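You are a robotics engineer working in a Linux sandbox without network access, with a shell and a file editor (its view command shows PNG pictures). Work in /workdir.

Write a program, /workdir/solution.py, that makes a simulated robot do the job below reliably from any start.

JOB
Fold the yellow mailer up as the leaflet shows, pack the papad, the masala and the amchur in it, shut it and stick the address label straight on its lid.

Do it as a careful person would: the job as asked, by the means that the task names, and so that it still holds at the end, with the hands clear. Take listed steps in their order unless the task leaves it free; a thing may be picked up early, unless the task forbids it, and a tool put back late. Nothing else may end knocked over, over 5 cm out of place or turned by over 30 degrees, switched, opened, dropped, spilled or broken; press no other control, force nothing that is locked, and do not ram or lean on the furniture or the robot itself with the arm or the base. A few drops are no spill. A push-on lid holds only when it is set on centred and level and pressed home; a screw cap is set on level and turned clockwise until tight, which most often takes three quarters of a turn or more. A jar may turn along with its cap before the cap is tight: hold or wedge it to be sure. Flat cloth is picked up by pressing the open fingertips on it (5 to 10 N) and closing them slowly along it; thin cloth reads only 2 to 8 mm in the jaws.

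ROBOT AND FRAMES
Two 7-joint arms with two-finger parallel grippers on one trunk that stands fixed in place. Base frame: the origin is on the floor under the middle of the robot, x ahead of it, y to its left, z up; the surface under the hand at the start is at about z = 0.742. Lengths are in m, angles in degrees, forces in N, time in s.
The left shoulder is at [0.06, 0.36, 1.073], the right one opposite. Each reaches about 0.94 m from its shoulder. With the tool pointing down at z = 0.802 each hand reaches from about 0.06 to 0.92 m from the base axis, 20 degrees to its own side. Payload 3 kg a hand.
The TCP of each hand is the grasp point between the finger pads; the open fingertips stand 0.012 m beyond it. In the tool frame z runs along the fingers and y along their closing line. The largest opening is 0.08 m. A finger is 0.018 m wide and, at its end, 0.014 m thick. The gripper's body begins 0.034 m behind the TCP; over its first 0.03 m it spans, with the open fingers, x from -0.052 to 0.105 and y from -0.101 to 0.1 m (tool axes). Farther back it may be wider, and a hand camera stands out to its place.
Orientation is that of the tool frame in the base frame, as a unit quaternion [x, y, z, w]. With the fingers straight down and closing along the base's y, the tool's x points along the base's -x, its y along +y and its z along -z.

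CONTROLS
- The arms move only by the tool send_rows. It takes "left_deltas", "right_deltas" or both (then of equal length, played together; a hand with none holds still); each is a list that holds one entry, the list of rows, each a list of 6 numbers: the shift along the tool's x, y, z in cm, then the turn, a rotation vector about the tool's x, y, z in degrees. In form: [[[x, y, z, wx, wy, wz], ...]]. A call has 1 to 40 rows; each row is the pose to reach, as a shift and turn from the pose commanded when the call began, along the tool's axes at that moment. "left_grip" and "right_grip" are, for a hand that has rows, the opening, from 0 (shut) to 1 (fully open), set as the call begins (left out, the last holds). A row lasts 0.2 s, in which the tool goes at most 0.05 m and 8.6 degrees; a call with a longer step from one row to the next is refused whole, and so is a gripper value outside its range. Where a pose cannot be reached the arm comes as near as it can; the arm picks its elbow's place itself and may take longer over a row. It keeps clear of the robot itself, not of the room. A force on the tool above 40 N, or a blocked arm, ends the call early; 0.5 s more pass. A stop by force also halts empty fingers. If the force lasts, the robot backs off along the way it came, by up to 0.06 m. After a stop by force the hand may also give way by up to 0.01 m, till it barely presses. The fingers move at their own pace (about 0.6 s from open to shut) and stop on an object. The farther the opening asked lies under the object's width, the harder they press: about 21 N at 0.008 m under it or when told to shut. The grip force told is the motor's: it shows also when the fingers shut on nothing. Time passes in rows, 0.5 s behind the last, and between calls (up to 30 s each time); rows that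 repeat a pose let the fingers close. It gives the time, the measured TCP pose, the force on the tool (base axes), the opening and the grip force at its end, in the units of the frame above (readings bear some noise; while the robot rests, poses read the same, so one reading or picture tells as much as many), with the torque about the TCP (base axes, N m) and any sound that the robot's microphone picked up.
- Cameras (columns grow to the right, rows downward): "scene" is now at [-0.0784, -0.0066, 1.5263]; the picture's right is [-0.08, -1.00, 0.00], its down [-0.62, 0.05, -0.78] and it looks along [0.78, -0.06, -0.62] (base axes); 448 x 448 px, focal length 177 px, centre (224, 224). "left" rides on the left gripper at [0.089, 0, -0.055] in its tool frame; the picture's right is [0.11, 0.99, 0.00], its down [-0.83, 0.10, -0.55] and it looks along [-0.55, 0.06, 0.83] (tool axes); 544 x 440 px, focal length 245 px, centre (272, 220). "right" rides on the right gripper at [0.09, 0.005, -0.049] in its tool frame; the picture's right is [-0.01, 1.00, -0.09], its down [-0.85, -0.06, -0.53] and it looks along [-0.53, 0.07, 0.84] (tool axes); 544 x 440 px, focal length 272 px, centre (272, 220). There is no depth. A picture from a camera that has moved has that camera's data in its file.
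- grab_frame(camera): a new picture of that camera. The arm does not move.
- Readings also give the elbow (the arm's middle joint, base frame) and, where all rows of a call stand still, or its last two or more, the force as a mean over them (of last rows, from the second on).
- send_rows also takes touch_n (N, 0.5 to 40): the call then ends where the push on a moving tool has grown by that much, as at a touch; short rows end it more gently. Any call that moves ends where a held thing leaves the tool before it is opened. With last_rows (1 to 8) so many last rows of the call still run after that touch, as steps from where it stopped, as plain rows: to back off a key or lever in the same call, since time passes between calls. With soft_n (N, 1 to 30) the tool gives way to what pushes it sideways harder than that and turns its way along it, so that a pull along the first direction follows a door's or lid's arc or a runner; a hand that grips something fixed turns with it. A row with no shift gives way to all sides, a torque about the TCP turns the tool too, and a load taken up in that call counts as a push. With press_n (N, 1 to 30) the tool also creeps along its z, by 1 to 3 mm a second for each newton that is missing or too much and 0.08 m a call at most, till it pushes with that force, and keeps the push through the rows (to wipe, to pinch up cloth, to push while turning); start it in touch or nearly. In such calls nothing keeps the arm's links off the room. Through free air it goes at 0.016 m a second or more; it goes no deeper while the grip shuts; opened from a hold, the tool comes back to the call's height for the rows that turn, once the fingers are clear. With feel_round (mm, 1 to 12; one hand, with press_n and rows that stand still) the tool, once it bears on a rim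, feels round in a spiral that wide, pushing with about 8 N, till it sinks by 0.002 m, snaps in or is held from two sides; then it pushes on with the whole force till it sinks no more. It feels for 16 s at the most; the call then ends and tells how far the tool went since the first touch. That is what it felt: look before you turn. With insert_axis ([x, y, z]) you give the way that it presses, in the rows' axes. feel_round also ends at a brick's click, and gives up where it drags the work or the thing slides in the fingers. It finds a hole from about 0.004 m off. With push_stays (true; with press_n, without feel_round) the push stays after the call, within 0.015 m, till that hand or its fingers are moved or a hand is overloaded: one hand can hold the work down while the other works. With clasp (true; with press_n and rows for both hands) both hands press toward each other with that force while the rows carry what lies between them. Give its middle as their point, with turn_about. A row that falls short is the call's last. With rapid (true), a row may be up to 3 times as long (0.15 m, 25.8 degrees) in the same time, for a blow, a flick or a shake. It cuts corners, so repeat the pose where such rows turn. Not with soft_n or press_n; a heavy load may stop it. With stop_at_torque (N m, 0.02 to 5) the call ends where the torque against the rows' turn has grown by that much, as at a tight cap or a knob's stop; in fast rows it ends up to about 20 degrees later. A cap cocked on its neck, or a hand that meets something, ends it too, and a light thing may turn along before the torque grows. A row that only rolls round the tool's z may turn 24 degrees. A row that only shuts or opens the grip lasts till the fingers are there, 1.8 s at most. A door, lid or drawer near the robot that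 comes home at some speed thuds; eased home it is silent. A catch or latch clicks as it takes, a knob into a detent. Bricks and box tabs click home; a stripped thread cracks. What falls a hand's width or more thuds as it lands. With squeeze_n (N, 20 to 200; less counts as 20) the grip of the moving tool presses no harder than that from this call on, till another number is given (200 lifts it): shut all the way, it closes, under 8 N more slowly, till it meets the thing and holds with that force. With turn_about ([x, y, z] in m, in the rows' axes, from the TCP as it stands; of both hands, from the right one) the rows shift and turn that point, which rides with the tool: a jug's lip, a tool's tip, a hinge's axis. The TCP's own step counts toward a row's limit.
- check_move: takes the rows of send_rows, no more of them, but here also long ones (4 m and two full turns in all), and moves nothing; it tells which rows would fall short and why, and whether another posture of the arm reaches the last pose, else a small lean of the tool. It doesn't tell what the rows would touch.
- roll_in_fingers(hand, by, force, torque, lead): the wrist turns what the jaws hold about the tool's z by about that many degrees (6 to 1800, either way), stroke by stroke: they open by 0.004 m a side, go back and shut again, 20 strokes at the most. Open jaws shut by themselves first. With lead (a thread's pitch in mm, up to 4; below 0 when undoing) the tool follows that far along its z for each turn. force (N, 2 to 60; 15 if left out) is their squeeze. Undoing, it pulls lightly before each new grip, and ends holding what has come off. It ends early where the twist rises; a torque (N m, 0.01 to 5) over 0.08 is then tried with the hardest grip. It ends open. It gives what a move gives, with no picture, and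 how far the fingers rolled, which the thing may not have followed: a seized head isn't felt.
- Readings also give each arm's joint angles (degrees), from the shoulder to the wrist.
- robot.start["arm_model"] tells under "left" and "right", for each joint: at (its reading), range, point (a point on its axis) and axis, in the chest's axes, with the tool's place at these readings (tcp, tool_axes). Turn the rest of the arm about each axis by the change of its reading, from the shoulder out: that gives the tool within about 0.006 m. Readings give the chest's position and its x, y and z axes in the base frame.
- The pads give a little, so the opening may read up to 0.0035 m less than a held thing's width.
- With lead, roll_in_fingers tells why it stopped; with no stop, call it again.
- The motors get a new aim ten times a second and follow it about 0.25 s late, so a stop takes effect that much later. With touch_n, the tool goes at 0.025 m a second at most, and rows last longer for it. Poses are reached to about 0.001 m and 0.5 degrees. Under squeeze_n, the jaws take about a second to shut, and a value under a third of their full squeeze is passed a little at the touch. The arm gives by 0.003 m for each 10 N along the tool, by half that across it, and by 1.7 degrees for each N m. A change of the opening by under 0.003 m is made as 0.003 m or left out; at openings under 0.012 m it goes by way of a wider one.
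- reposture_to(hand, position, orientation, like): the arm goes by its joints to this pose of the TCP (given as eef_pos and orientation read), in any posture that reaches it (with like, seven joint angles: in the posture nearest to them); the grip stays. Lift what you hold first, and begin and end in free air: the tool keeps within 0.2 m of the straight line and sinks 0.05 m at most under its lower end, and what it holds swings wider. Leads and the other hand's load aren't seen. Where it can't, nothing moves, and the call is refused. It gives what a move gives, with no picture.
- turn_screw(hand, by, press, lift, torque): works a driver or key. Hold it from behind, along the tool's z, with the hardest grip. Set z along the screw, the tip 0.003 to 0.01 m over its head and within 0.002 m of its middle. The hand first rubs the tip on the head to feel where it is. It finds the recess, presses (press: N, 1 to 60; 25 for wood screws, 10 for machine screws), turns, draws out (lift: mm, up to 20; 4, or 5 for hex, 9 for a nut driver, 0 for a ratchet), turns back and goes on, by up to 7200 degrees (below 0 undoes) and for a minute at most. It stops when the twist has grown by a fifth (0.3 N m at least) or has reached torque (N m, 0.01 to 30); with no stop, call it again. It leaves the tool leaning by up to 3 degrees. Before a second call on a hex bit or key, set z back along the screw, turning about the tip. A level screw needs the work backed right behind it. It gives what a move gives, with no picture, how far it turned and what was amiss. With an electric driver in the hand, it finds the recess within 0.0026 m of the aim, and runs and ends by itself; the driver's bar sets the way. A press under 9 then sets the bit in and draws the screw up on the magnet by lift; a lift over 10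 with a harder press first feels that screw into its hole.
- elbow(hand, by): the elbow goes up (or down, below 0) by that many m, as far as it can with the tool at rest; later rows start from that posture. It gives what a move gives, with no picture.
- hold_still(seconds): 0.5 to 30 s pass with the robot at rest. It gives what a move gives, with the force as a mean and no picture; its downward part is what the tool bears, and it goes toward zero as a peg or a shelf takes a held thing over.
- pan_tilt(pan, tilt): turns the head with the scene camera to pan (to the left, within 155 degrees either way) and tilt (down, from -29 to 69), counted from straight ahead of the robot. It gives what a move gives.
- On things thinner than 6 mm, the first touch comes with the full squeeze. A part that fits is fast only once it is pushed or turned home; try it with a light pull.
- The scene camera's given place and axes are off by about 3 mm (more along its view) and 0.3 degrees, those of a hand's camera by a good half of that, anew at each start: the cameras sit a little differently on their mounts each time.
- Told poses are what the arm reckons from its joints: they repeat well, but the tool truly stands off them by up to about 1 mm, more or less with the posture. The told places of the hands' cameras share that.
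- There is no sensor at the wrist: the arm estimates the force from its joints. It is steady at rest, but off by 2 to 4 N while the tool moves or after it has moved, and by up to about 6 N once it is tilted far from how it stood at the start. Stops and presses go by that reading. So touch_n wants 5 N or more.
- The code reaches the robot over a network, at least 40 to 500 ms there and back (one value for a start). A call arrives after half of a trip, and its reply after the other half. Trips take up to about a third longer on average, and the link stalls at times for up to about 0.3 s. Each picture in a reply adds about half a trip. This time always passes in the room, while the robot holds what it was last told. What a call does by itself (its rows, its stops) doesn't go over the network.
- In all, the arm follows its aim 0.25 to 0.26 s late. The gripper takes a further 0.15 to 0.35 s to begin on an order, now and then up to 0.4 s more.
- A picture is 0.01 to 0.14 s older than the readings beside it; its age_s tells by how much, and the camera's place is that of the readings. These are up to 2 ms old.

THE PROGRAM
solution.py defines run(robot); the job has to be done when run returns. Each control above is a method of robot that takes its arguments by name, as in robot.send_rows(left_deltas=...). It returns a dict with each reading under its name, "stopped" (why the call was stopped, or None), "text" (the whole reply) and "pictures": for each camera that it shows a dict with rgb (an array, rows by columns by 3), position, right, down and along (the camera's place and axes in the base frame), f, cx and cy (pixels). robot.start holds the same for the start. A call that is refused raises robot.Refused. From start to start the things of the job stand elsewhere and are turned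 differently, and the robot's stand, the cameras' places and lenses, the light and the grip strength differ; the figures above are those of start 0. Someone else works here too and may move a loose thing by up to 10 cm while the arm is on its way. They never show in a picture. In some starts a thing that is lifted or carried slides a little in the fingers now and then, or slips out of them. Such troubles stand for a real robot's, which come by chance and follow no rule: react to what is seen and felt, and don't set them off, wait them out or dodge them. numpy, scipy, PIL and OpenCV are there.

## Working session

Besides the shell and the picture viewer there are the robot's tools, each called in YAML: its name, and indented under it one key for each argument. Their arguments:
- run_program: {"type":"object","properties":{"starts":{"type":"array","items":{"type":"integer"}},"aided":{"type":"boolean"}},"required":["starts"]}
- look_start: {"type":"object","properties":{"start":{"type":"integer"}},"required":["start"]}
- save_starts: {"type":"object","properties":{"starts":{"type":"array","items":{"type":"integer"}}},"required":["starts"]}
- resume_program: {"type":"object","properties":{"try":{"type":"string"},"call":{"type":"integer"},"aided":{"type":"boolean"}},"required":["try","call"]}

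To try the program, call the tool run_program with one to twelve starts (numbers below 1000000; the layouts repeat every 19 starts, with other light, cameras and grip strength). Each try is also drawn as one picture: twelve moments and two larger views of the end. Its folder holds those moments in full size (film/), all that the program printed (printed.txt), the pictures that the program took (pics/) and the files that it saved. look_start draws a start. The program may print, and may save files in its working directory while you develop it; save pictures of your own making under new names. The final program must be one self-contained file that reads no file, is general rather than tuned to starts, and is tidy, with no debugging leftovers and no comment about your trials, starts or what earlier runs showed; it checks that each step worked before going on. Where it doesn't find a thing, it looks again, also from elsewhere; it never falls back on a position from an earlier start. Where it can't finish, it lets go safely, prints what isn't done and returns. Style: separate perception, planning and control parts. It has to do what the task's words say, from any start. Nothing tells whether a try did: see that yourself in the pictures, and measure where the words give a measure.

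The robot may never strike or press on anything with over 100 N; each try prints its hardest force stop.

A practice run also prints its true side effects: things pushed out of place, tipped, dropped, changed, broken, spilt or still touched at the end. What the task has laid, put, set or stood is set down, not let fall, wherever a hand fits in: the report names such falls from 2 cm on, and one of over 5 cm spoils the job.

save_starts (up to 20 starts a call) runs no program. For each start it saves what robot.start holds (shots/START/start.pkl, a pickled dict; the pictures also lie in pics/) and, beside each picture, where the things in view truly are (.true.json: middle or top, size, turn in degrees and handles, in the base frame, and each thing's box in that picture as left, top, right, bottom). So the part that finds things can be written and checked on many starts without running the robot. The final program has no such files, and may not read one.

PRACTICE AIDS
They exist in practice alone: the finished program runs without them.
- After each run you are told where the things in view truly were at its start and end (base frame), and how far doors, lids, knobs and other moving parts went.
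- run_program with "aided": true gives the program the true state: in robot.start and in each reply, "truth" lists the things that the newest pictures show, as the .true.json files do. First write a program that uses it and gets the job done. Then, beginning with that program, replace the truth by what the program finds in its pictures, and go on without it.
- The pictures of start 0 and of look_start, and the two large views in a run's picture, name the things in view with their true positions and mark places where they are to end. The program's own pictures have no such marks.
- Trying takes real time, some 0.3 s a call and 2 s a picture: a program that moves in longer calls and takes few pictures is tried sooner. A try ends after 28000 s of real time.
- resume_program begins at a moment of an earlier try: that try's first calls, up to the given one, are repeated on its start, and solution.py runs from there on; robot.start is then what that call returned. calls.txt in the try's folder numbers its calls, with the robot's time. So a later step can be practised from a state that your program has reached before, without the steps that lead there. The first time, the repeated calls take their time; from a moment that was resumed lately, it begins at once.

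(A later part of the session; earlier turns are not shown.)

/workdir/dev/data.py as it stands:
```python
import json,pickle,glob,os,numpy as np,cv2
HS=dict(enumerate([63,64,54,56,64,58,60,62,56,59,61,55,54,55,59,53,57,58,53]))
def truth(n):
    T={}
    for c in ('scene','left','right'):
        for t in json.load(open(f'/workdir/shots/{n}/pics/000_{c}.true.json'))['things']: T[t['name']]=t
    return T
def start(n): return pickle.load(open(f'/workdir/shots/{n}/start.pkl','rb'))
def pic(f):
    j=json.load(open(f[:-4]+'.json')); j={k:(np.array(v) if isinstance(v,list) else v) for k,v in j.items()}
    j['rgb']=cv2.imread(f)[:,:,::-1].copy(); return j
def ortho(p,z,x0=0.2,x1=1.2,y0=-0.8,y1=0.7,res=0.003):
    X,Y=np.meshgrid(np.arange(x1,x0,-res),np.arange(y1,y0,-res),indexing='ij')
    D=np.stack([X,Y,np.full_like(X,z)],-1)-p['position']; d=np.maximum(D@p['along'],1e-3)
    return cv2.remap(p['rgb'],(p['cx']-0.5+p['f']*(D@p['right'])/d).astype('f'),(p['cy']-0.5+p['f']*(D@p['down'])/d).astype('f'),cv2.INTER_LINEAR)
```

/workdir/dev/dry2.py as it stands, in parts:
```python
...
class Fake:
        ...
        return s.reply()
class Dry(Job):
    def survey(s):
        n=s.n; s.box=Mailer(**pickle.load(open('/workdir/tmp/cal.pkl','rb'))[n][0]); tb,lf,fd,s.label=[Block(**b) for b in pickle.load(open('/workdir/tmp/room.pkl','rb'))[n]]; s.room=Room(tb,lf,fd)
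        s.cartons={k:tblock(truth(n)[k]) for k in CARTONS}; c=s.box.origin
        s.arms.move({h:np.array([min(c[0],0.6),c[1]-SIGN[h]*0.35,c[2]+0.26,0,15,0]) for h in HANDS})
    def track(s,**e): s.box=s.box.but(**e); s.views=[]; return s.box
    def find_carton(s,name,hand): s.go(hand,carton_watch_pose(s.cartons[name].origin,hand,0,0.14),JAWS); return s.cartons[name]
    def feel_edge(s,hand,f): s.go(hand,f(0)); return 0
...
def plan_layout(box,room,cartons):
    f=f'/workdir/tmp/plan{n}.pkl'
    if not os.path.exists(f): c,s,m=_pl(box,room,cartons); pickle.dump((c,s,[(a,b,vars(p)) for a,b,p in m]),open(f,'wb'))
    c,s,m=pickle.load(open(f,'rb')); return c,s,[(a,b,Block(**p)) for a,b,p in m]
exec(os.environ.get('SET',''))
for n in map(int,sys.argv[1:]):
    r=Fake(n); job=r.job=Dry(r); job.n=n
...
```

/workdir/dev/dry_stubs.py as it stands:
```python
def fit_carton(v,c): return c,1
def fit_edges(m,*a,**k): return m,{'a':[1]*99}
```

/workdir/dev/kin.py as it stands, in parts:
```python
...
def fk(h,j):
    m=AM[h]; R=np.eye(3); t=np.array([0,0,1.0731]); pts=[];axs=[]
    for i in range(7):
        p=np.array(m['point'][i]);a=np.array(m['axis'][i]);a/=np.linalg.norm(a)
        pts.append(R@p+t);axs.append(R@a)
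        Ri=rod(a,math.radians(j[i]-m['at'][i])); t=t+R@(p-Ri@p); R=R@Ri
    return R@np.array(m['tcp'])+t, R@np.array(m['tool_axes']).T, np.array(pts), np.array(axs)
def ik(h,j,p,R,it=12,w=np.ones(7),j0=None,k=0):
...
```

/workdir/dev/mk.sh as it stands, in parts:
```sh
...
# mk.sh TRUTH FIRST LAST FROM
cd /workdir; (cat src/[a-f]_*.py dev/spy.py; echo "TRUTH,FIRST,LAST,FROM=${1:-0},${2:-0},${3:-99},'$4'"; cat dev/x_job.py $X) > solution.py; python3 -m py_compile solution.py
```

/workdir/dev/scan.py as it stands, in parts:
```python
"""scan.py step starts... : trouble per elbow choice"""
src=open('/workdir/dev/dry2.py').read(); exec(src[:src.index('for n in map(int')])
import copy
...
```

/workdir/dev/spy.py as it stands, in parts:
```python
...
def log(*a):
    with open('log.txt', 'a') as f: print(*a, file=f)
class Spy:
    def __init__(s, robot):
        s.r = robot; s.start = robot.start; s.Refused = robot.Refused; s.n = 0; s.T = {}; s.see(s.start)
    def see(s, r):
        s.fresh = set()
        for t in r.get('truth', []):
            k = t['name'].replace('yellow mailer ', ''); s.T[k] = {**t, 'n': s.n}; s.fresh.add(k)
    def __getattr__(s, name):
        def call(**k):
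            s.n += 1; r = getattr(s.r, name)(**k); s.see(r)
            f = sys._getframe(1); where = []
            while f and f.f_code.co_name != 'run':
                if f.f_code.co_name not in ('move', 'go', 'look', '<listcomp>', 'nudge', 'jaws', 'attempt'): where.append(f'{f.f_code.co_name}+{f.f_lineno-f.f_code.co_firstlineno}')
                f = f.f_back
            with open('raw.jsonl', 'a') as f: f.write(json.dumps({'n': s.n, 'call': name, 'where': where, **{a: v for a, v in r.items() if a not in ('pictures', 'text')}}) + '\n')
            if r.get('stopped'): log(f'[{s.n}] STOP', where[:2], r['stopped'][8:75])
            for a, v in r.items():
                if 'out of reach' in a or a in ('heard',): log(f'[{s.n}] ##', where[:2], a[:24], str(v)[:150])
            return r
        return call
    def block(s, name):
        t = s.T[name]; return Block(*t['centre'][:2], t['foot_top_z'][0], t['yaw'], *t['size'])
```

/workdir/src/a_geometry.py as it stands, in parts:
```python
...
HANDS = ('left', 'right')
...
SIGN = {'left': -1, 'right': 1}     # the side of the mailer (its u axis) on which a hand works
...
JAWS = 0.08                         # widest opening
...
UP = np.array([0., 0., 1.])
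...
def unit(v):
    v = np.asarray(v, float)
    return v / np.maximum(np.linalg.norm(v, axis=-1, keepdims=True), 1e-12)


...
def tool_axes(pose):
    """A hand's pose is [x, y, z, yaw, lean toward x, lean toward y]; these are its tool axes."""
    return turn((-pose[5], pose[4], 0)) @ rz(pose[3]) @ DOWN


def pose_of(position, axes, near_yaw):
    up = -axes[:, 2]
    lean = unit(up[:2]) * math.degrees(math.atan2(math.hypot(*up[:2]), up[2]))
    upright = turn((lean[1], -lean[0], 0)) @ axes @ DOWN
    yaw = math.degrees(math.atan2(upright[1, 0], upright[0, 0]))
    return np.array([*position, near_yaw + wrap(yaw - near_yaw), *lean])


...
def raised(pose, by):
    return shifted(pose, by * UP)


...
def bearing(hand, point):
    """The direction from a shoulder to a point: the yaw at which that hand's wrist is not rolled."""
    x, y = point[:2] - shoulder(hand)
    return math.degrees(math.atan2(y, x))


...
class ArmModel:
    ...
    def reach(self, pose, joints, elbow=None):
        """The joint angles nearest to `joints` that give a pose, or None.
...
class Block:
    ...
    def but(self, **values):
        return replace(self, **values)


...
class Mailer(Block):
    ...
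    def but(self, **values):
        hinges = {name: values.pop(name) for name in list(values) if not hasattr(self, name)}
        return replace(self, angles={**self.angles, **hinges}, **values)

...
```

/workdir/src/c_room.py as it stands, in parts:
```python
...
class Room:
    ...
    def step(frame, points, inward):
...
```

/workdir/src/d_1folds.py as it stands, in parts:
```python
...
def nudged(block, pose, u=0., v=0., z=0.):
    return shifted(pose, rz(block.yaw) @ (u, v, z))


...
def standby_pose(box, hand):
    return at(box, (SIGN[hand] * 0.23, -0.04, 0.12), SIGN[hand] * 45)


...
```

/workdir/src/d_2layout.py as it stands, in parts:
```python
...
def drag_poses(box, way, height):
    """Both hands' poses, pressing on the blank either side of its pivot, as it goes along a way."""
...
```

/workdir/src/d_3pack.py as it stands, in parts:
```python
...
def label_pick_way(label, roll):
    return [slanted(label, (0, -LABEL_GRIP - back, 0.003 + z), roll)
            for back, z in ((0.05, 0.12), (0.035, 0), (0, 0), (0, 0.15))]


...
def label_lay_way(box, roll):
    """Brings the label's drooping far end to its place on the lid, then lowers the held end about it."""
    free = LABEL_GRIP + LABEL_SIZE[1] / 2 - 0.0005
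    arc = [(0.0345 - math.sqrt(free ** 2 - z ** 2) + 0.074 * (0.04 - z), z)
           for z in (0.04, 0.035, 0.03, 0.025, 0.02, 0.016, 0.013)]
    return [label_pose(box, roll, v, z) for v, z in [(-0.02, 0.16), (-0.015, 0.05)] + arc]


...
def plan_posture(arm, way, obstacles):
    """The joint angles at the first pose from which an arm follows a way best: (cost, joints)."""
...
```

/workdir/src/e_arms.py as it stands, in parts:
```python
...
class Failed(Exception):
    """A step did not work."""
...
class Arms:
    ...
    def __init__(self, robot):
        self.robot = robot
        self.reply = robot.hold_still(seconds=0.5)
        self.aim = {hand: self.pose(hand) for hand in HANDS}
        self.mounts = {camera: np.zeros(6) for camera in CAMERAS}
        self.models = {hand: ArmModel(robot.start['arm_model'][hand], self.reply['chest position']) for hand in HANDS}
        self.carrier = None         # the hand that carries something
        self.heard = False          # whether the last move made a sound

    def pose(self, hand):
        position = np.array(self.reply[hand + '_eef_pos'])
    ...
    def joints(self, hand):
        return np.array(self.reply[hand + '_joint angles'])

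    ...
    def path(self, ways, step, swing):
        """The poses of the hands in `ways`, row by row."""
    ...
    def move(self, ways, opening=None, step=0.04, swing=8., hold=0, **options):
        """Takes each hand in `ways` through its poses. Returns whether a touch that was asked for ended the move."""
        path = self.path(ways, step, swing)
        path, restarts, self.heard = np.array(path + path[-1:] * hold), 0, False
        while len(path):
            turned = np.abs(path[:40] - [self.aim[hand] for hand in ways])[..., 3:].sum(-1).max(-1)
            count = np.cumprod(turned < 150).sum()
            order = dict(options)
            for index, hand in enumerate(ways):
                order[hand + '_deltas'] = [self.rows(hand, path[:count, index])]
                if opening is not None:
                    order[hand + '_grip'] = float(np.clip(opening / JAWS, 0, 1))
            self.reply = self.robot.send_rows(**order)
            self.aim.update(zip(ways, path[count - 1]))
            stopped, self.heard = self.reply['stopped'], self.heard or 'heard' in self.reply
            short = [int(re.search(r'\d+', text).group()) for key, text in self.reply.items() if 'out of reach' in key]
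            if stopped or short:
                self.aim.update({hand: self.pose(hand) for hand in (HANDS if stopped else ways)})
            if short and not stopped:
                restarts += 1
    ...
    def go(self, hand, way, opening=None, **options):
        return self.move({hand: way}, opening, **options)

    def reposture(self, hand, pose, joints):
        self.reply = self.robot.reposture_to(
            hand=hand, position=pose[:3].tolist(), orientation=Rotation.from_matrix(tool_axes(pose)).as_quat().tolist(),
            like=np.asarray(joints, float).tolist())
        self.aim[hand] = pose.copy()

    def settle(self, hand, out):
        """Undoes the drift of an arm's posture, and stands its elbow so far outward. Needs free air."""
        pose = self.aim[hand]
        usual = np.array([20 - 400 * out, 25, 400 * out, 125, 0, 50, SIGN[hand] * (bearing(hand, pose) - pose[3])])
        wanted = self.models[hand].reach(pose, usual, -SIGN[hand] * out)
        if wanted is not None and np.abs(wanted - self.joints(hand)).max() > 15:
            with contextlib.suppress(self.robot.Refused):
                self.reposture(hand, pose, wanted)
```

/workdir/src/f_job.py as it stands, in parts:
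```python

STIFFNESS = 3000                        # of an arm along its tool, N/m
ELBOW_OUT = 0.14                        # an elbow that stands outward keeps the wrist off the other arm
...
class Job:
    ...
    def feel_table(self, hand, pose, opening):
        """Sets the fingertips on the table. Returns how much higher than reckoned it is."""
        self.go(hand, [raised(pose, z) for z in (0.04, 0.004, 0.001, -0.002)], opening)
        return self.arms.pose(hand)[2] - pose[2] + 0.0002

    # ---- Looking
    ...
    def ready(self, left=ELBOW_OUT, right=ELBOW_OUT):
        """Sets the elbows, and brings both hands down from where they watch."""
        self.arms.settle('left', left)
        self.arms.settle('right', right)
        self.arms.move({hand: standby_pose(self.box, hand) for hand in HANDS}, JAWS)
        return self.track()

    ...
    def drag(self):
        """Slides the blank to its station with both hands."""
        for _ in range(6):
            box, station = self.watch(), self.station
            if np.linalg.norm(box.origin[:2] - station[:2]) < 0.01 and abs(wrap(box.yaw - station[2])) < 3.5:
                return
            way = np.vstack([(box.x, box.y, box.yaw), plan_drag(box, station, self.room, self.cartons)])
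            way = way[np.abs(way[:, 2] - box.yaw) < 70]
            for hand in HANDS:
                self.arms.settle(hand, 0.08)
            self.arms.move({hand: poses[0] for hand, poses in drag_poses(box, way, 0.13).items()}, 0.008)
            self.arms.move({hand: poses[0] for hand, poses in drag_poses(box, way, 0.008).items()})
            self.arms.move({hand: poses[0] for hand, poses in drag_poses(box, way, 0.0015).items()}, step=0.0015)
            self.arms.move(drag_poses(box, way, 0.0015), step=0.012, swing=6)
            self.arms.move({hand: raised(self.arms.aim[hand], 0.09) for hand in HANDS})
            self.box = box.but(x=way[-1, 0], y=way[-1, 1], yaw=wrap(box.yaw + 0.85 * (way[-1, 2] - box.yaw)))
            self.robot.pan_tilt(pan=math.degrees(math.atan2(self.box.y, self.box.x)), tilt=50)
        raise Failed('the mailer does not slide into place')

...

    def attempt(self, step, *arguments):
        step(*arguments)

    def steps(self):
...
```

View /workdir/runs/067_start3/film.png

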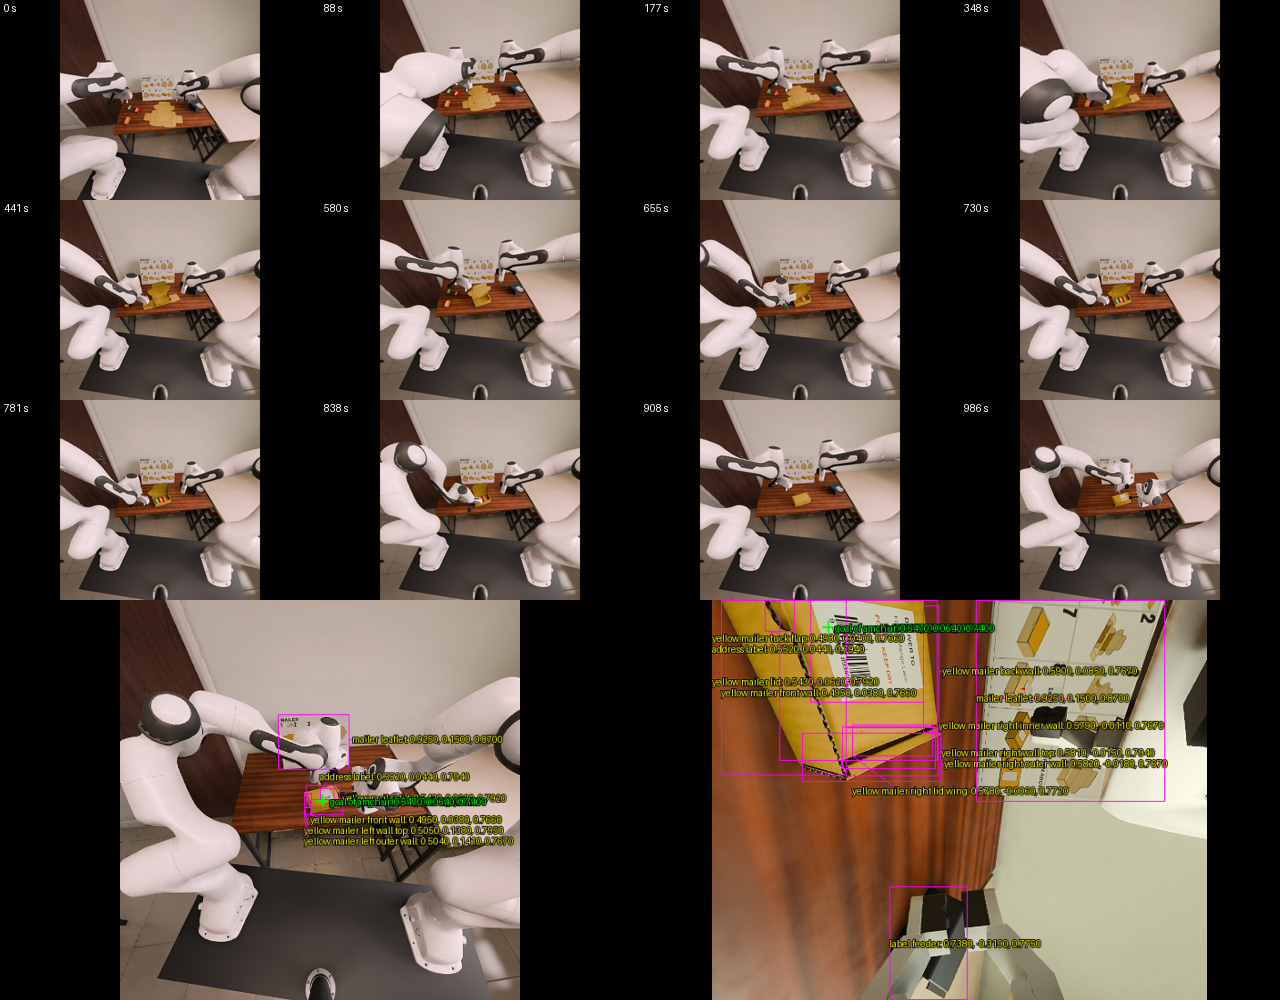

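```bash
cd /workdir; python3 dev/calls.py 067_0 69 75 lrj | cut -c1-260; python3 dev/calls.py 067_1 84 92 lrj | cut -c1-260; python3 dev/calls.py 067_3 60 67 lrj | cut -c1-260; sed -n 40,80p dev/kin.py
```

```text
L/2 94.5 W/2 52.8 H 63.2
70 reposture+1 l:-140.3,-116.8,269.5 F2,-1,-1 w79.9/0 j-3,21,58,109,-16,64,27 r:170.4,67.4,269.8 F0,0,0 w79.9/0 j-23,-3,14,129,-3,57,-81
71 reposture+1 l:-140.2,-116.9,269.4 F1,0,2 w79.9/0 j-3,21,58,109,-16,64,27 r:170.3,65.2,270.0 F1,1,-1 w79.9/0 j-109,17,104,129,-23,60,-67
72 drag+10 l:-100.2,37.8,130.2 F1,-1,-0 w7.9/0 j6,58,53,82,-42,56,-41 r:98.6,22.7,129.5 F1,1,0 w8.6/0 j-81,21,74,145,-21,29,-65
73 drag+11 l:-99.9,37.9,8.1 F1,-1,1 w7.9/0 j11,69,45,78,-45,47,-41 r:99.6,22.3,8.1 F0,0,1 w8.6/0 j-49,34,37,140,-41,15,-52
74 drag+12 l:-99.7,38.4,4.5 F-1,-3,7 w7.9/0 j11,69,45,78,-46,47,-41 r:99.3,22.4,3.9 F1,-1,8 w8.6/0 j-48,35,36,140,-42,15,-52
75 drag+13 l:-250.0,20.8,4.7 F-0,-1,3 w7.6/0 j-7,56,42,104,-48,34,-25 r:-56.5,68.1,4.3 F1,-0,-1 w8.6/0 j-31,45,40,122,-41,27,-56 M-131,17 t0 STOP
L/2 87.6 W/2 54.7 H 63.7
85 fold_front+2 l:-230.4,-40.1,119.9 F-1,0,0 w79.7/0 j-91,8,108,157,-17,26,5 r:99.2,-200.4,100.0 F-0,1,-1 w79.9/0 j-59,31,83,154,-58,38,-33
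86 press+1 l:-35.3,15.4,7.9 F0,1,-0 w79.7/0 j-112,-49,139,108,53,56,13 r:100.0,-200.1,100.1 F1,0,-0 w79.9/0 j-59,31,83,154,-58,38,-33
87 press+2 l:-34.7,15.6,4.3 F-4,-4,15 w79.7/0 j-112,-50,139,108,54,56,13 r:99.9,-200.4,100.3 F1,0,-0 w79.9/0 j-59,31,83,154,-58,38,-33
88 fold_front+4 l:-34.7,15.6,4.3 F-2,3,13 w79.7/0 j-112,-50,139,108,54,56,13 r:99.9,-200.3,100.2 F1,0,-0 w79.9/0 j-59,31,83,154,-58,38,-33
89 feel_table+2 l:-34.7,15.5,4.3 F-2,3,13 w79.7/0 j-112,-50,139,108,54,56,13 r:35.1,-177.6,0.2 F1,1,3 w79.9/0 j-22,44,52,140,-74,35,-16
90 feel_edge+4 l:-34.6,15.5,4.3 F-2,3,12 w79.7/0 j-112,-50,139,108,54,56,13 r:34.3,-171.3,0.7 F3,-8,2 w78.5/0 j-22,44,52,138,-73,36,-17
91 pry+5 l:-34.3,16.1,4.5 F-2,4,12 w79.7/0 j-112,-50,139,108,54,56,13 r:35.8,-168.4,15.8 F3,-5,-3 w79.0/0 j-24,43,55,139,-69,37,-20 f=13
92 pry+5 l:-34.3,16.2,4.5 F-1,4,12 w79.7/1 j-112,-50,139,108,54,56,13 r:35.8,-168.3,15.8 F3,-4,-3 w79.0/0 j-24,43,55,139,-69,37,-20
L/2 88.3 W/2 53.0 H 56.0
60 fold_front+2 l:-230.1,-40.2,120.2 F1,-2,-1 w80.0/0 j-98,17,107,161,-36,29,21 r:99.9,-200.3,99.9 F-0,1,3 w80.0/0 j-50,34,78,148,-59,40,-36
61 press+1 l:-34.5,14.9,8.4 F1,1,-0 w80.0/0 j-14,45,39,117,-26,40,64 r:100.2,-200.2,100.1 F-1,-1,2 w80.0/0 j-50,34,78,148,-59,40,-36
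62 press+2 l:-34.2,15.1,4.8 F-2,-4,15 w80.0/0 j-14,46,38,117,-26,39,64 r:100.0,-200.4,100.2 F-1,-0,2 w80.0/0 j-50,34,78,148,-59,40,-36
63 fold_front+4 l:-34.2,15.1,4.7 F-1,3,14 w80.0/0 j-14,45,38,117,-26,39,65 r:100.0,-200.2,100.1 F-1,-0,2 w80.0/0 j-50,34,78,148,-59,40,-36
64 feel_table+2 l:-34.2,15.1,4.7 F-1,3,14 w80.0/0 j-14,45,38,117,-26,39,65 r:35.6,-168.4,-0.3 F1,3,5 w80.0/0 j-19,48,53,134,-73,38,-22
65 feel_edge+4 l:-34.2,15.1,4.8 F-1,3,13 w80.0/0 j-14,45,38,117,-26,39,65 r:34.5,-161.8,0.2 F3,-8,4 w79.2/0 j-18,49,53,133,-72,39,-23
66 pry+5 l:-34.4,16.4,4.7 F1,7,12 w80.0/0 j-14,45,38,117,-26,39,65 r:35.6,-152.8,28.4 F3,-7,3 w79.2/0 j-21,46,57,133,-66,41,-27 M1,2 t0 f=30
67 pry+7 l:-34.5,16.1,4.7 F-0,6,13 w80.0/0 j-14,45,38,117,-26,39,65 r:35.0,-181.8,14.4 F1,0,1 w80.0/0 j-21,45,55,137,-71,38,-22 M1,2 t0 f=11
    for s in (1,-1):
        f=np.vstack([grid([-0.009,0,-0.005],[0.009,0.014,0.0127],0.005),grid([-0.01,0.012,-0.034],[0.01,0.026,-0.02],0.005),grid([-0.0095,0.012,-0.013],[0.0095,0.02,-0.012],0.005)])
        f[:,1]=(f[:,1]+w/2)*s; o.append(f)
    return np.vstack(o)
def parts(h,j,w=None):
    p,R,pts,axs=fk(h,j)
    o={k:(v@R.T+p,r) for k,(v,r) in HANDP.items()}
    top=p-R[:,2]*0.207
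    o['l6']=(np.vstack([seg(top-R[:,2]*0.01,pts[5])]),0.05)
    f=axs[4]*np.sign(axs[4]@(pts[5]-pts[3]))
    o['l5']=(seg(pts[5]-f*0.36,pts[5]-f*0.22),0.055)
    for nm,sg in (('l5a',SG[h]),):
        o[nm]=(np.vstack([seg(pts[5]+sg*axs[5]*0.075-f*0.0,pts[5]+sg*axs[5]*0.06-f*0.2)]),0.035)
        o[nm+'h']=(seg(pts[5],pts[5]+sg*axs[5]*0.075),0.052)
    o['l5m']=(seg(pts[5]-f*0.22,pts[5]),0.052)
    if w is not None: o['fing']=(fingers(w)@R.T+p,0)
    return o
SG={'left':-1,'right':-1}
from scipy.spatial.distance import cdist
def pairs(A,B): return {(a,b):cdist(A[a][0],B[b][0]).min()-A[a][1]-B[b][1] for a in A for b in B}
```

View /workdir/runs/067_start0/film.png

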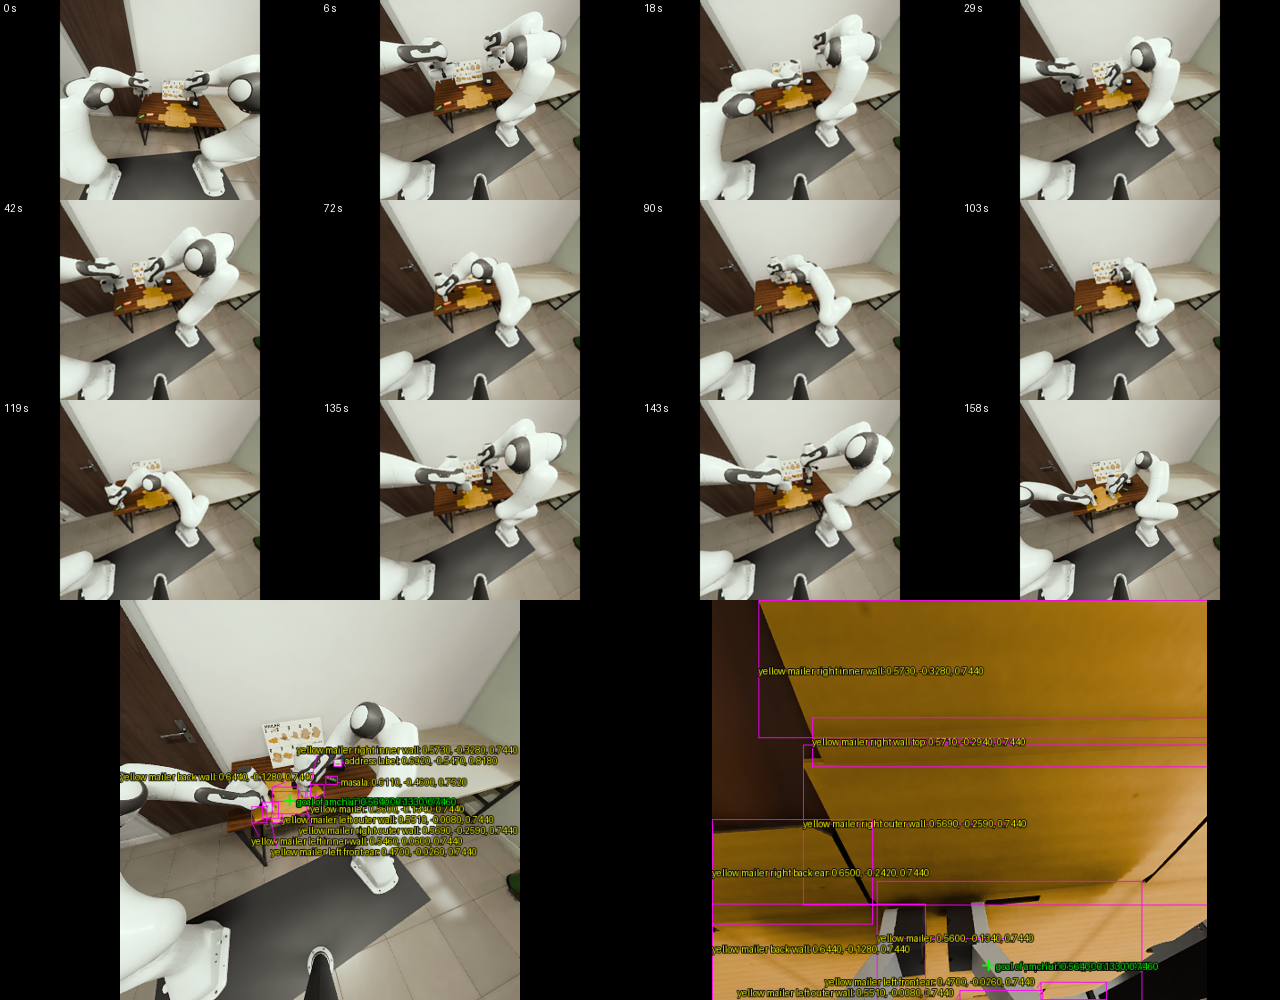

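```bash
cd /workdir; cat > tmp/t1.py <<'E'
exec(open('/workdir/dev/lib.py').read())
import kin
def out(h,j):
    p=kin.fk(h,j)[2]; return -SIGN[h]*(p[3]-p[0])@unit(np.cross(UP,p[5]-p[0]))
for d in ('067_start1','067_start3'):
    R=[json.loads(l) for l in open(f'runs/{d}/raw.jsonl')]; R=[r for r in R if 'left_eef_pos' in r and r['call']!='grab_frame']; k=0
    for a,b in zip(R,R[1:]):
        if b['call']!='send_rows' or b['where'][0].split('+')[0] not in ('ready','watch'): continue
        for h in HANDS:
            p0,p1=[pose_of(np.array(r[h+'_eef_pos']),Rotation.from_quat(r[h+'_orientation']).as_matrix(),0) for r in (a,b)]
            j=np.array(a[h+'_joint angles'])
            for p in np.linspace(p0,p1,12)[1:]: j,e=kin.ik(h,j,p[:3],tool_axes(p),30)
            k+=1
            if k<22: print(b['n'],b['where'][0][:5],h[0],np.round(a[h+'_joint angles']).astype(int).tolist(),np.round(b[h+'_joint angles']).astype(int).tolist(),j.round().astype(int).tolist()[:3],*[f'{out(h,x):.2f}' for x in (a[h+'_joint angles'],b[h+'_joint angles'],j)])
E
python3 tmp/t1.py | sed 's/, /,/g'
```

```text
54 watch l [19,15,-17,130,16,32,-53] [36,-7,-4,133,2,58,-4] [38,-7,-6] -0.02 0.00 0.00
54 watch r [-12,-24,-10,154,-5,50,-17] [11,4,4,121,-4,60,-58] [11,3,4] 0.02 0.00 0.00
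66 watch l [-33,32,53,133,-41,26,-22] [-95,27,122,140,-24,62,9] [-98,25,125] 0.12 0.12 0.11
66 watch r [-26,47,55,113,-41,43,-56] [-46,16,72,118,-19,63,-40] [-46,15,71] 0.15 0.07 0.07
76 watch l [-34,37,54,128,-40,31,-39] [-97,26,124,140,-22,61,7] [-99,24,126] 0.13 0.12 0.11
76 watch r [-26,41,53,120,-40,36,-42] [-45,15,70,118,-18,62,-41] [-45,15,70] 0.14 0.06 0.07
81 ready l [-97,26,124,140,-22,61,7] [-91,8,108,157,-17,26,5] [-90,8,107] 0.12 0.04 0.04
81 ready r [-54,30,84,116,-34,69,-30] [-48,36,64,128,-48,46,-15] [-49,36,65] 0.13 0.15 0.15
27 watch l [-4,5,0,121,-1,70,-4] [10,-18,12,144,6,58,-12] [9,-18,13] 0.00 -0.02 -0.02
27 watch r [-1,5,8,121,1,70,6] [6,11,19,112,-7,62,-52] [6,11,19] 0.00 0.02 0.02
39 watch l [-109,-27,132,133,55,34,-99] [-42,-38,59,144,36,68,-37] [-40,-36,58] -0.10 -0.18 -0.17
39 watch r [-18,46,51,112,-39,40,-49] [-31,20,62,111,-22,65,-40] [-31,20,62] 0.13 0.08 0.08
50 watch l [-111,-30,132,129,55,38,-108] [-43,-39,60,144,37,68,-38] [-42,-38,60] -0.10 -0.18 -0.18
50 watch r [-18,42,50,116,-39,36,-38] [-31,21,62,111,-22,65,-40] [-31,21,62] 0.13 0.08 0.08
56 ready l [-101,34,124,145,-28,63,14] [-98,17,107,161,-36,29,21] [-99,17,108] 0.15 0.09 0.09
56 ready r [-41,34,77,110,-36,71,-31] [-39,40,61,120,-49,49,-17] [-39,41,61] 0.13 0.15 0.15
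81 watch l [-26,34,47,125,-20,44,59] [-99,35,123,145,-30,64,16] [-102,33,125] 0.11 0.16 0.15
81 watch r [-66,44,78,143,-52,44,-61] [-40,32,75,110,-34,70,-32] [-40,32,75] 0.20 0.12 0.13
85 ready l [-99,35,123,145,-30,64,16] [-97,18,106,161,-37,29,23] [-97,18,106] 0.16 0.09 0.10
85 ready r [-40,32,75,110,-34,70,-32] [-37,40,59,119,-47,49,-20] [-37,40,59] 0.12 0.14 0.14
111 watch l [-108,27,119,161,-38,40,26] [-100,33,124,144,-28,63,14] [-101,33,125] 0.13 0.15 0.15
111 watch r [-34,57,62,109,-51,52,-64] [-40,32,75,110,-34,70,-32] [-40,31,75] 0.17 0.12 0.12
115 ready l [-100,33,124,144,-28,63,14] [-100,17,110,162,-36,28,24] [-100,17,110] 0.15 0.09 0.09
115 ready r [-40,32,75,110,-34,70,-32] [-36,39,58,119,-46,48,-21] [-37,40,59] 0.12 0.14 0.14
129 watch l [-102,15,113,162,-32,27,22] [-102,33,126,145,-27,63,13] [-103,32,126] 0.08 0.15 0.14
129 watch r [-36,39,58,119,-45,48,-22] [-40,30,74,110,-32,69,-33] [-40,29,74] 0.14 0.12 0.12
133 ready l [-102,33,126,145,-27,63,13] [-102,15,112,162,-32,28,21] [-101,16,112] 0.15 0.08 0.08
133 ready r [-40,30,74,110,-32,69,-33] [-36,39,58,119,-46,48,-22] [-36,39,58] 0.12 0.14 0.14
150 watch l [-48,-20,75,161,41,30,-29] [-38,-34,56,144,32,65,-34] [-38,-34,56] -0.11 -0.15 -0.15
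```

```bash
cd /workdir; python3 - <<'E'
s=open('src/e_arms.py').read()
s=s[:s.index("    def settle(")]+'''    def settle(self, hand, goal, out):
        """Takes, in free air, the posture from which the arm arrives at a pose with its elbow so far outward."""
        model = self.models[hand]
        usual = np.array([20 - 400 * out, 25, 400 * out, 125, 0, 50, SIGN[hand] * (bearing(hand, goal) - goal[3])])
        wanted = model.reach(goal, usual, -SIGN[hand] * out)
        for pose in np.linspace(goal, self.aim[hand], 10):
            wanted = None if wanted is None else model.reach(pose, wanted)
        if wanted is not None and np.abs(wanted - self.joints(hand)).max() > 6:
            with contextlib.suppress(self.robot.Refused):
                self.reposture(hand, self.aim[hand], wanted)
'''
s=s.replace("if opening is not None:\n","if opening is not None and hand != self.carrier:\n")
s=s.replace("""        self.heard = False          # whether the last move made a sound
""","""        self.heard = False          # whether the last move made a sound
        self.moved = HANDS          # the hands that moved last
""").replace("""        path, restarts, self.heard = np.array(path + path[-1:] * hold), 0, False
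""","""        path, restarts, self.heard, self.moved = np.array(path + path[-1:] * hold), 0, False, list(ways)
""")
open('src/e_arms.py','w').write(s)
s=open('src/f_job.py').read()
s=s.replace("""        self.arms.settle('left', left)
        self.arms.settle('right', right)
        self.arms.move({hand: standby_pose(self.box, hand) for hand in HANDS}, JAWS)
""","""        poses = {hand: standby_pose(self.box, hand) for hand in HANDS}
        for hand, out in zip(HANDS, (left, right)):
            self.arms.settle(hand, poses[hand], out)
        self.arms.move(poses, JAWS)
""").replace("""            for hand in HANDS:
                self.arms.settle(hand, 0.08)
""","""            for hand, poses in drag_poses(box, way, 0.13).items():
                self.arms.settle(hand, poses[0], ELBOW_OUT)
""").replace('''        """Sets the fingertips on the table. Returns how much higher than reckoned it is."""
        self.go(hand, [raised(pose, z) for z in (0.04, 0.004, 0.001, -0.002)], opening)
        return self.arms.pose(hand)[2] - pose[2] + 0.0002
''','''        """Sets the fingertips on the table. Returns how much higher than reckoned it is; beyond its edge, hardly any."""
        self.go(hand, [raised(pose, z) for z in (0.04, 0.004, 0.001, -0.0025)], opening)
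        z = self.arms.pose(hand)[2] - pose[2] + 0.0002
        if z < -0.0018:
            z = 0.0002
            self.go(hand, raised(pose, z))
        return z
''').replace('''    def attempt(self, step, *arguments):
        step(*arguments)
''','''    def withdraw(self):
        """Lifts the hands off the work, first the one that moved last while the other still holds it down."""
        for hands, by in ((self.arms.moved, 0.07), (HANDS, 0.12)):
            with contextlib.suppress(Failed, self.robot.Refused):
                self.arms.move({hand: raised(self.arms.aim[hand], by) for hand in hands}, step=0.015)

    def attempt(self, step, *arguments):
        for _ in range(TRIES):
            try:
                return step(*arguments)
            except (Failed, self.robot.Refused) as error:
                print(f'{step.__name__}: {error}')
                self.withdraw()
        raise Failed(f'gave up on {step.__name__}')
''').replace("STIFFNESS = 3000","TRIES = 3\nSTIFFNESS = 3000")
open('src/f_job.py','w').write(s)
s=open('dev/spy.py').read()
s=s.replace("class Spy:","_print=print\ndef print(*a,**k):\n    if k: return _print(*a,**k)\n    log('!!',*[str(x)[:130] for x in a])\nclass Spy:")
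open('dev/spy.py','w').write(s)
E
sed -i 's/^class Dry(Job):/class Dry(Job):\n    def attempt(s,step,*a): step(*a)/' dev/dry2.py
OMP_NUM_THREADS=1 python3 dev/dry2.py 0 1 3 12 2 5 & OMP_NUM_THREADS=1 python3 dev/dry2.py 14 16 7 9 10 11; wait
```

```text
0 [0.6, -0.07, -65.0] stick_label: arm 9@24, r j5 2@28
1 [0.53, 0.03, -75.0] ear: l j6 2@4 | stick_label: arm 9@24
3 [0.55, 0.07, -60.0] ear: l j6 0@4, l REACH -18@4 | wing: l j7 0@3, l REACH -3@3 | stick_label: arm 9@24, r j5 2@29, r REACH -26@29
12 [0.46, -0.04, -80.0] front: r j4 2@15 | ear: l j6 1@4 | wing: r j6 3@11, r REACH -630@13 | stick_label: arm 9@24
2 [0.54, -0.02, -75.0] stick_label: arm 9@24
5 [0.51, -0.05, -80.0] stick_label: arm 9@24
14 [0.51, -0.06, -75.0] stick_label: arm 9@24, r j5 2@29, r REACH -23@29
16 [0.55, 0.08, -85.0] ear: arm 12@11, l j6 0@4 | stick_label: arm 9@24
7 [0.52, -0.02, -70.0] park: l room -27@2 | ear: arm 12@11 | stick_label: arm 9@24, r j5 1@29, r REACH -37@29
9 [0.52, -0.11, -75.0] park: l REACH -17@2 | stick_label: arm -23@31, r j5 3@29, r REACH -248@29
10 [0.49, -0.06, -75.0] ear: l j6 1@4 | stick_label: arm 9@24, r j5 0@29, r REACH -120@29
FAILED the label is out of reach
11 [0.57, -0.11, -70.0] 
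```

```bash
cd /workdir; cat > tmp/t1.py <<'E'
src=open('/workdir/dev/dry2.py').read(); exec(src[:src.index('for n in map(int')])
f=lambda r: '-' if r[1] is None else f'{r[0]:.1f}'+str(r[1].round().astype(int)[[2,4,5]].tolist()).replace(' ','')
for n in map(int,sys.argv[1:]):
    r=Fake(n); job=r.job=Dry(r); job.n=n; job.attempt(job.survey); _,st,mv=plan_layout(job.box,job.room,job.cartons)
    box=job.box.but(x=st[0],y=st[1],yaw=st[2]); arm=job.arms.models['right']; ob=(job.room.table,job.room.feeder,box); o=[]
    for roll in (-1,1):
        for LABEL_LEAN in (40,55): o.append(f(plan_posture(arm,label_pick_way(job.label,roll),ob)))
        l=label_lay_way(box,roll); o.append('lay '+f(plan_posture(arm,[l[0],l[-1],nudged(box,l[-1],v=-0.04),nudged(box,l[-1],u=0.03,v=-0.05,z=0.1)],ob))+' |')
    print(n,np.round([job.label.x,job.label.y,job.label.yaw],2).tolist(),*o)
E
OMP_NUM_THREADS=1 python3 tmp/t1.py 0 1 2 3 4 5 6 7 8 > tmp/o1 & OMP_NUM_THREADS=1 python3 tmp/t1.py 9 10 11 12 13 14 15 16 17 18 > tmp/o2; wait; cat tmp/o1 tmp/o2; python3 dev/calls.py 067_3 472 492 rj | cut -c1-150
```

```text
0 [0.69, -0.55, -118.82] 0.4[-36,103,-8] 2.1[48,-138,24] lay - | 0.0[5,-98,5] 2.1[51,-137,24] lay 6.6[81,-138,27] |
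1 [0.72, -0.36, -103.64] 0.3[-53,94,-1] 1.6[38,-136,23] lay 0.1[2,-120,22] | 0.0[9,-96,7] 1.6[32,-137,22] lay 0.1[7,-120,23] |
2 [0.66, -0.45, -117.2] 0.0[-1,-102,11] 0.8[19,-132,26] lay 1.3[18,-132,22] | 0.0[-2,-102,11] 0.8[12,-132,25] lay 1.3[19,-132,22] |
3 [0.7, -0.35, -51.71] 0.0[-6,76,28] 0.0[-14,100,40] lay 3.5[63,-134,27] | 0.6[72,28,7] 1.3[74,-13,-5] lay 3.4[58,-135,24] |
4 [0.53, -0.35, -70.38] 1.3[-50,137,-3] 2.9[-29,138,20] lay 3.2[55,-139,19] | 3.5[-83,-131,-2] 2.7[-36,139,19] lay 3.3[64,-138,21] |
5 [0.6, -0.5, -63.14] 0.0[5,75,31] 0.0[5,94,43] lay 0.8[18,-124,23] | 0.9[82,-54,16] 1.6[83,-7,-1] lay 0.8[2,-124,24] |
6 [0.7, -0.27, -92.89] 0.2[22,-107,7] 2.9[58,-141,27] lay 2.4[33,-138,19] | 0.0[12,-107,6] 2.9[43,-143,23] lay 2.4[28,-138,19] |
7 [0.81, -0.42, -81.75] 0.0[-3,78,7] 0.8[-30,130,22] lay 2.5[33,-139,18] | 0.3[42,-69,2] 2.1[69,-132,16] lay 2.4[29,-139,18] |
8 [0.66, -0.32, -44.55] 0.0[-6,75,32] 0.0[-4,94,43] lay 0.0[-2,-87,35] | 0.7[76,-42,12] 0.8[72,-51,4] lay 0.0[3,-89,37] |
9 [0.63, -0.64, -129.64] 0.1[26,-104,9] 2.1[45,-139,24] lay 5.0[61,-159,14] | 0.0[7,-104,7] 2.1[47,-139,25] lay 5.0[60,-159,14] |
10 [0.51, -0.51, -90.47] 1.2[-45,126,1] 2.3[-40,140,20] lay 1.6[18,-135,21] | 5.3[-86,-142,-3] 3.7[-32,138,22] lay 1.6[11,-135,21] |
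11 [0.63, -0.63, -100.83] 0.1[-24,104,9] 1.9[-39,139,23] lay - | 0.4[58,-109,-2] 5.9[56,147,16] lay - |
12 [0.7, -0.3, -102.41] 0.1[5,-97,10] 0.8[25,-131,25] lay 1.9[39,-122,23] | 0.0[4,-97,10] 0.8[19,-132,24] lay 1.9[38,-122,23] |
13 [0.63, -0.28, -111.39] 0.0[9,-90,20] 0.0[-8,-114,33] lay 0.0[2,-107,18] | 0.0[5,-90,20] 0.0[-8,-114,33] lay 0.0[-8,-105,14] |
14 [0.75, -0.25, -48.22] 0.0[-3,72,25] 0.0[-9,102,34] lay 1.8[31,-136,17] | 0.4[56,37,9] 1.5[69,-15,-8] lay 1.8[27,-136,17] |
15 [0.51, -0.5, -142.5] 2.3[-7,-81,29] 2.3[106,128,-13] lay 2.7[7,-141,19] | 2.3[-9,-81,30] 2.3[106,128,-13] lay 2.8[25,-143,17] |
16 [0.73, -0.32, -100.33] 0.7[52,-99,18] 1.5[39,-135,23] lay 0.0[8,-100,34] | 0.0[8,-94,7] 1.5[32,-136,22] lay 0.0[5,-99,33] |
17 [0.41, -0.59, -130.1] 5.4[56,126,3] - lay - | 6.4[66,115,13] - lay - |
18 [0.42, -0.54, -79.08] 5.4[30,82,48] 6.0[-7,87,43] lay 0.8[18,-128,20] | 6.4[-91,-79,43] 5.0[-107,-124,-23] lay 0.8[20,-128,21] |
L/2 88.3 W/2 53.0 H 56.0
473 stick_label+13 r:438.5,-38.1,243.1 F-0,-0,-0 w79.5/0 j-38,33,49,95,-30,72,-16 b=91 f=89 llw=92 lo=90 lt=86 l=90 ri=86 ro=90 rt=94
474 reposture+1 r:455.2,-109.3,198.0 F0,-3,3 w79.5/0 j2,11,-13,132,99,40,-43
475 stick_label+15 r:444.8,-59.9,77.7 F1,-2,4 w27.5/0 j3,31,-9,121,114,42,-56
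476 stick_label+16 r:444.8,-60.4,84.1 F1,-4,3 w0.3/43 j3,30,-9,121,114,42,-55
477 stick_label+17 r:444.8,-60.6,227.8 F1,-3,3 w0.3/43 j4,12,-10,127,97,36,-36
478 reposture+1 r:21.7,-20.1,217.9 F-0,-3,4 w0.3/43 j2,14,36,127,-134,20,-135
479 stick_label+20 r:21.5,-20.2,218.1 F1,-3,2 w0.3/43 j2,14,36,127,-134,20,-135
480 stick_label+21 r:21.3,-14.9,108.2 F1,-3,7 w0.3/43 j5,30,34,125,-147,33,-127
484 stick_label+23 r:21.3,-24.5,71.1 F1,-4,-0 w0.3/43 j5,35,34,125,-150,38,-126 lbe=90 li=93 rfe=89 tf=90
485 stick_label+24 r:21.3,-24.3,71.0 F1,-3,3 w0.3/43 j5,35,34,125,-150,38,-126
486 stick_label+25 r:21.2,-24.3,71.1 F2,-3,3 w0.3/43 j5,35,34,125,-150,38,-125
487 stick_label+26 r:21.3,-23.0,73.7 F2,-1,4 w6.7/0 j5,35,34,125,-150,38,-126
488 stick_label+27 r:20.8,-38.5,73.5 F0,-3,2 w6.7/0 j5,33,35,128,-150,39,-124 tf=88
489 stick_label+28 r:21.2,-59.0,74.2 F2,-4,2 w6.7/0 j5,31,36,132,-151,40,-122
490 stick_label+29 r:121.6,-78.9,153.3 F-0,-2,2 w6.7/0 j-7,12,37,138,-164,25,-109 l=92
491 stick_label+31 r:121.5,-78.8,153.2 F-1,-2,2 w6.7/0 j-7,12,36,138,-164,25,-109
492 stick_label+32 r:121.4,-78.7,153.2 F-0,-2,2 w6.7/0 j-7,12,36,138,-164,25,-109
```

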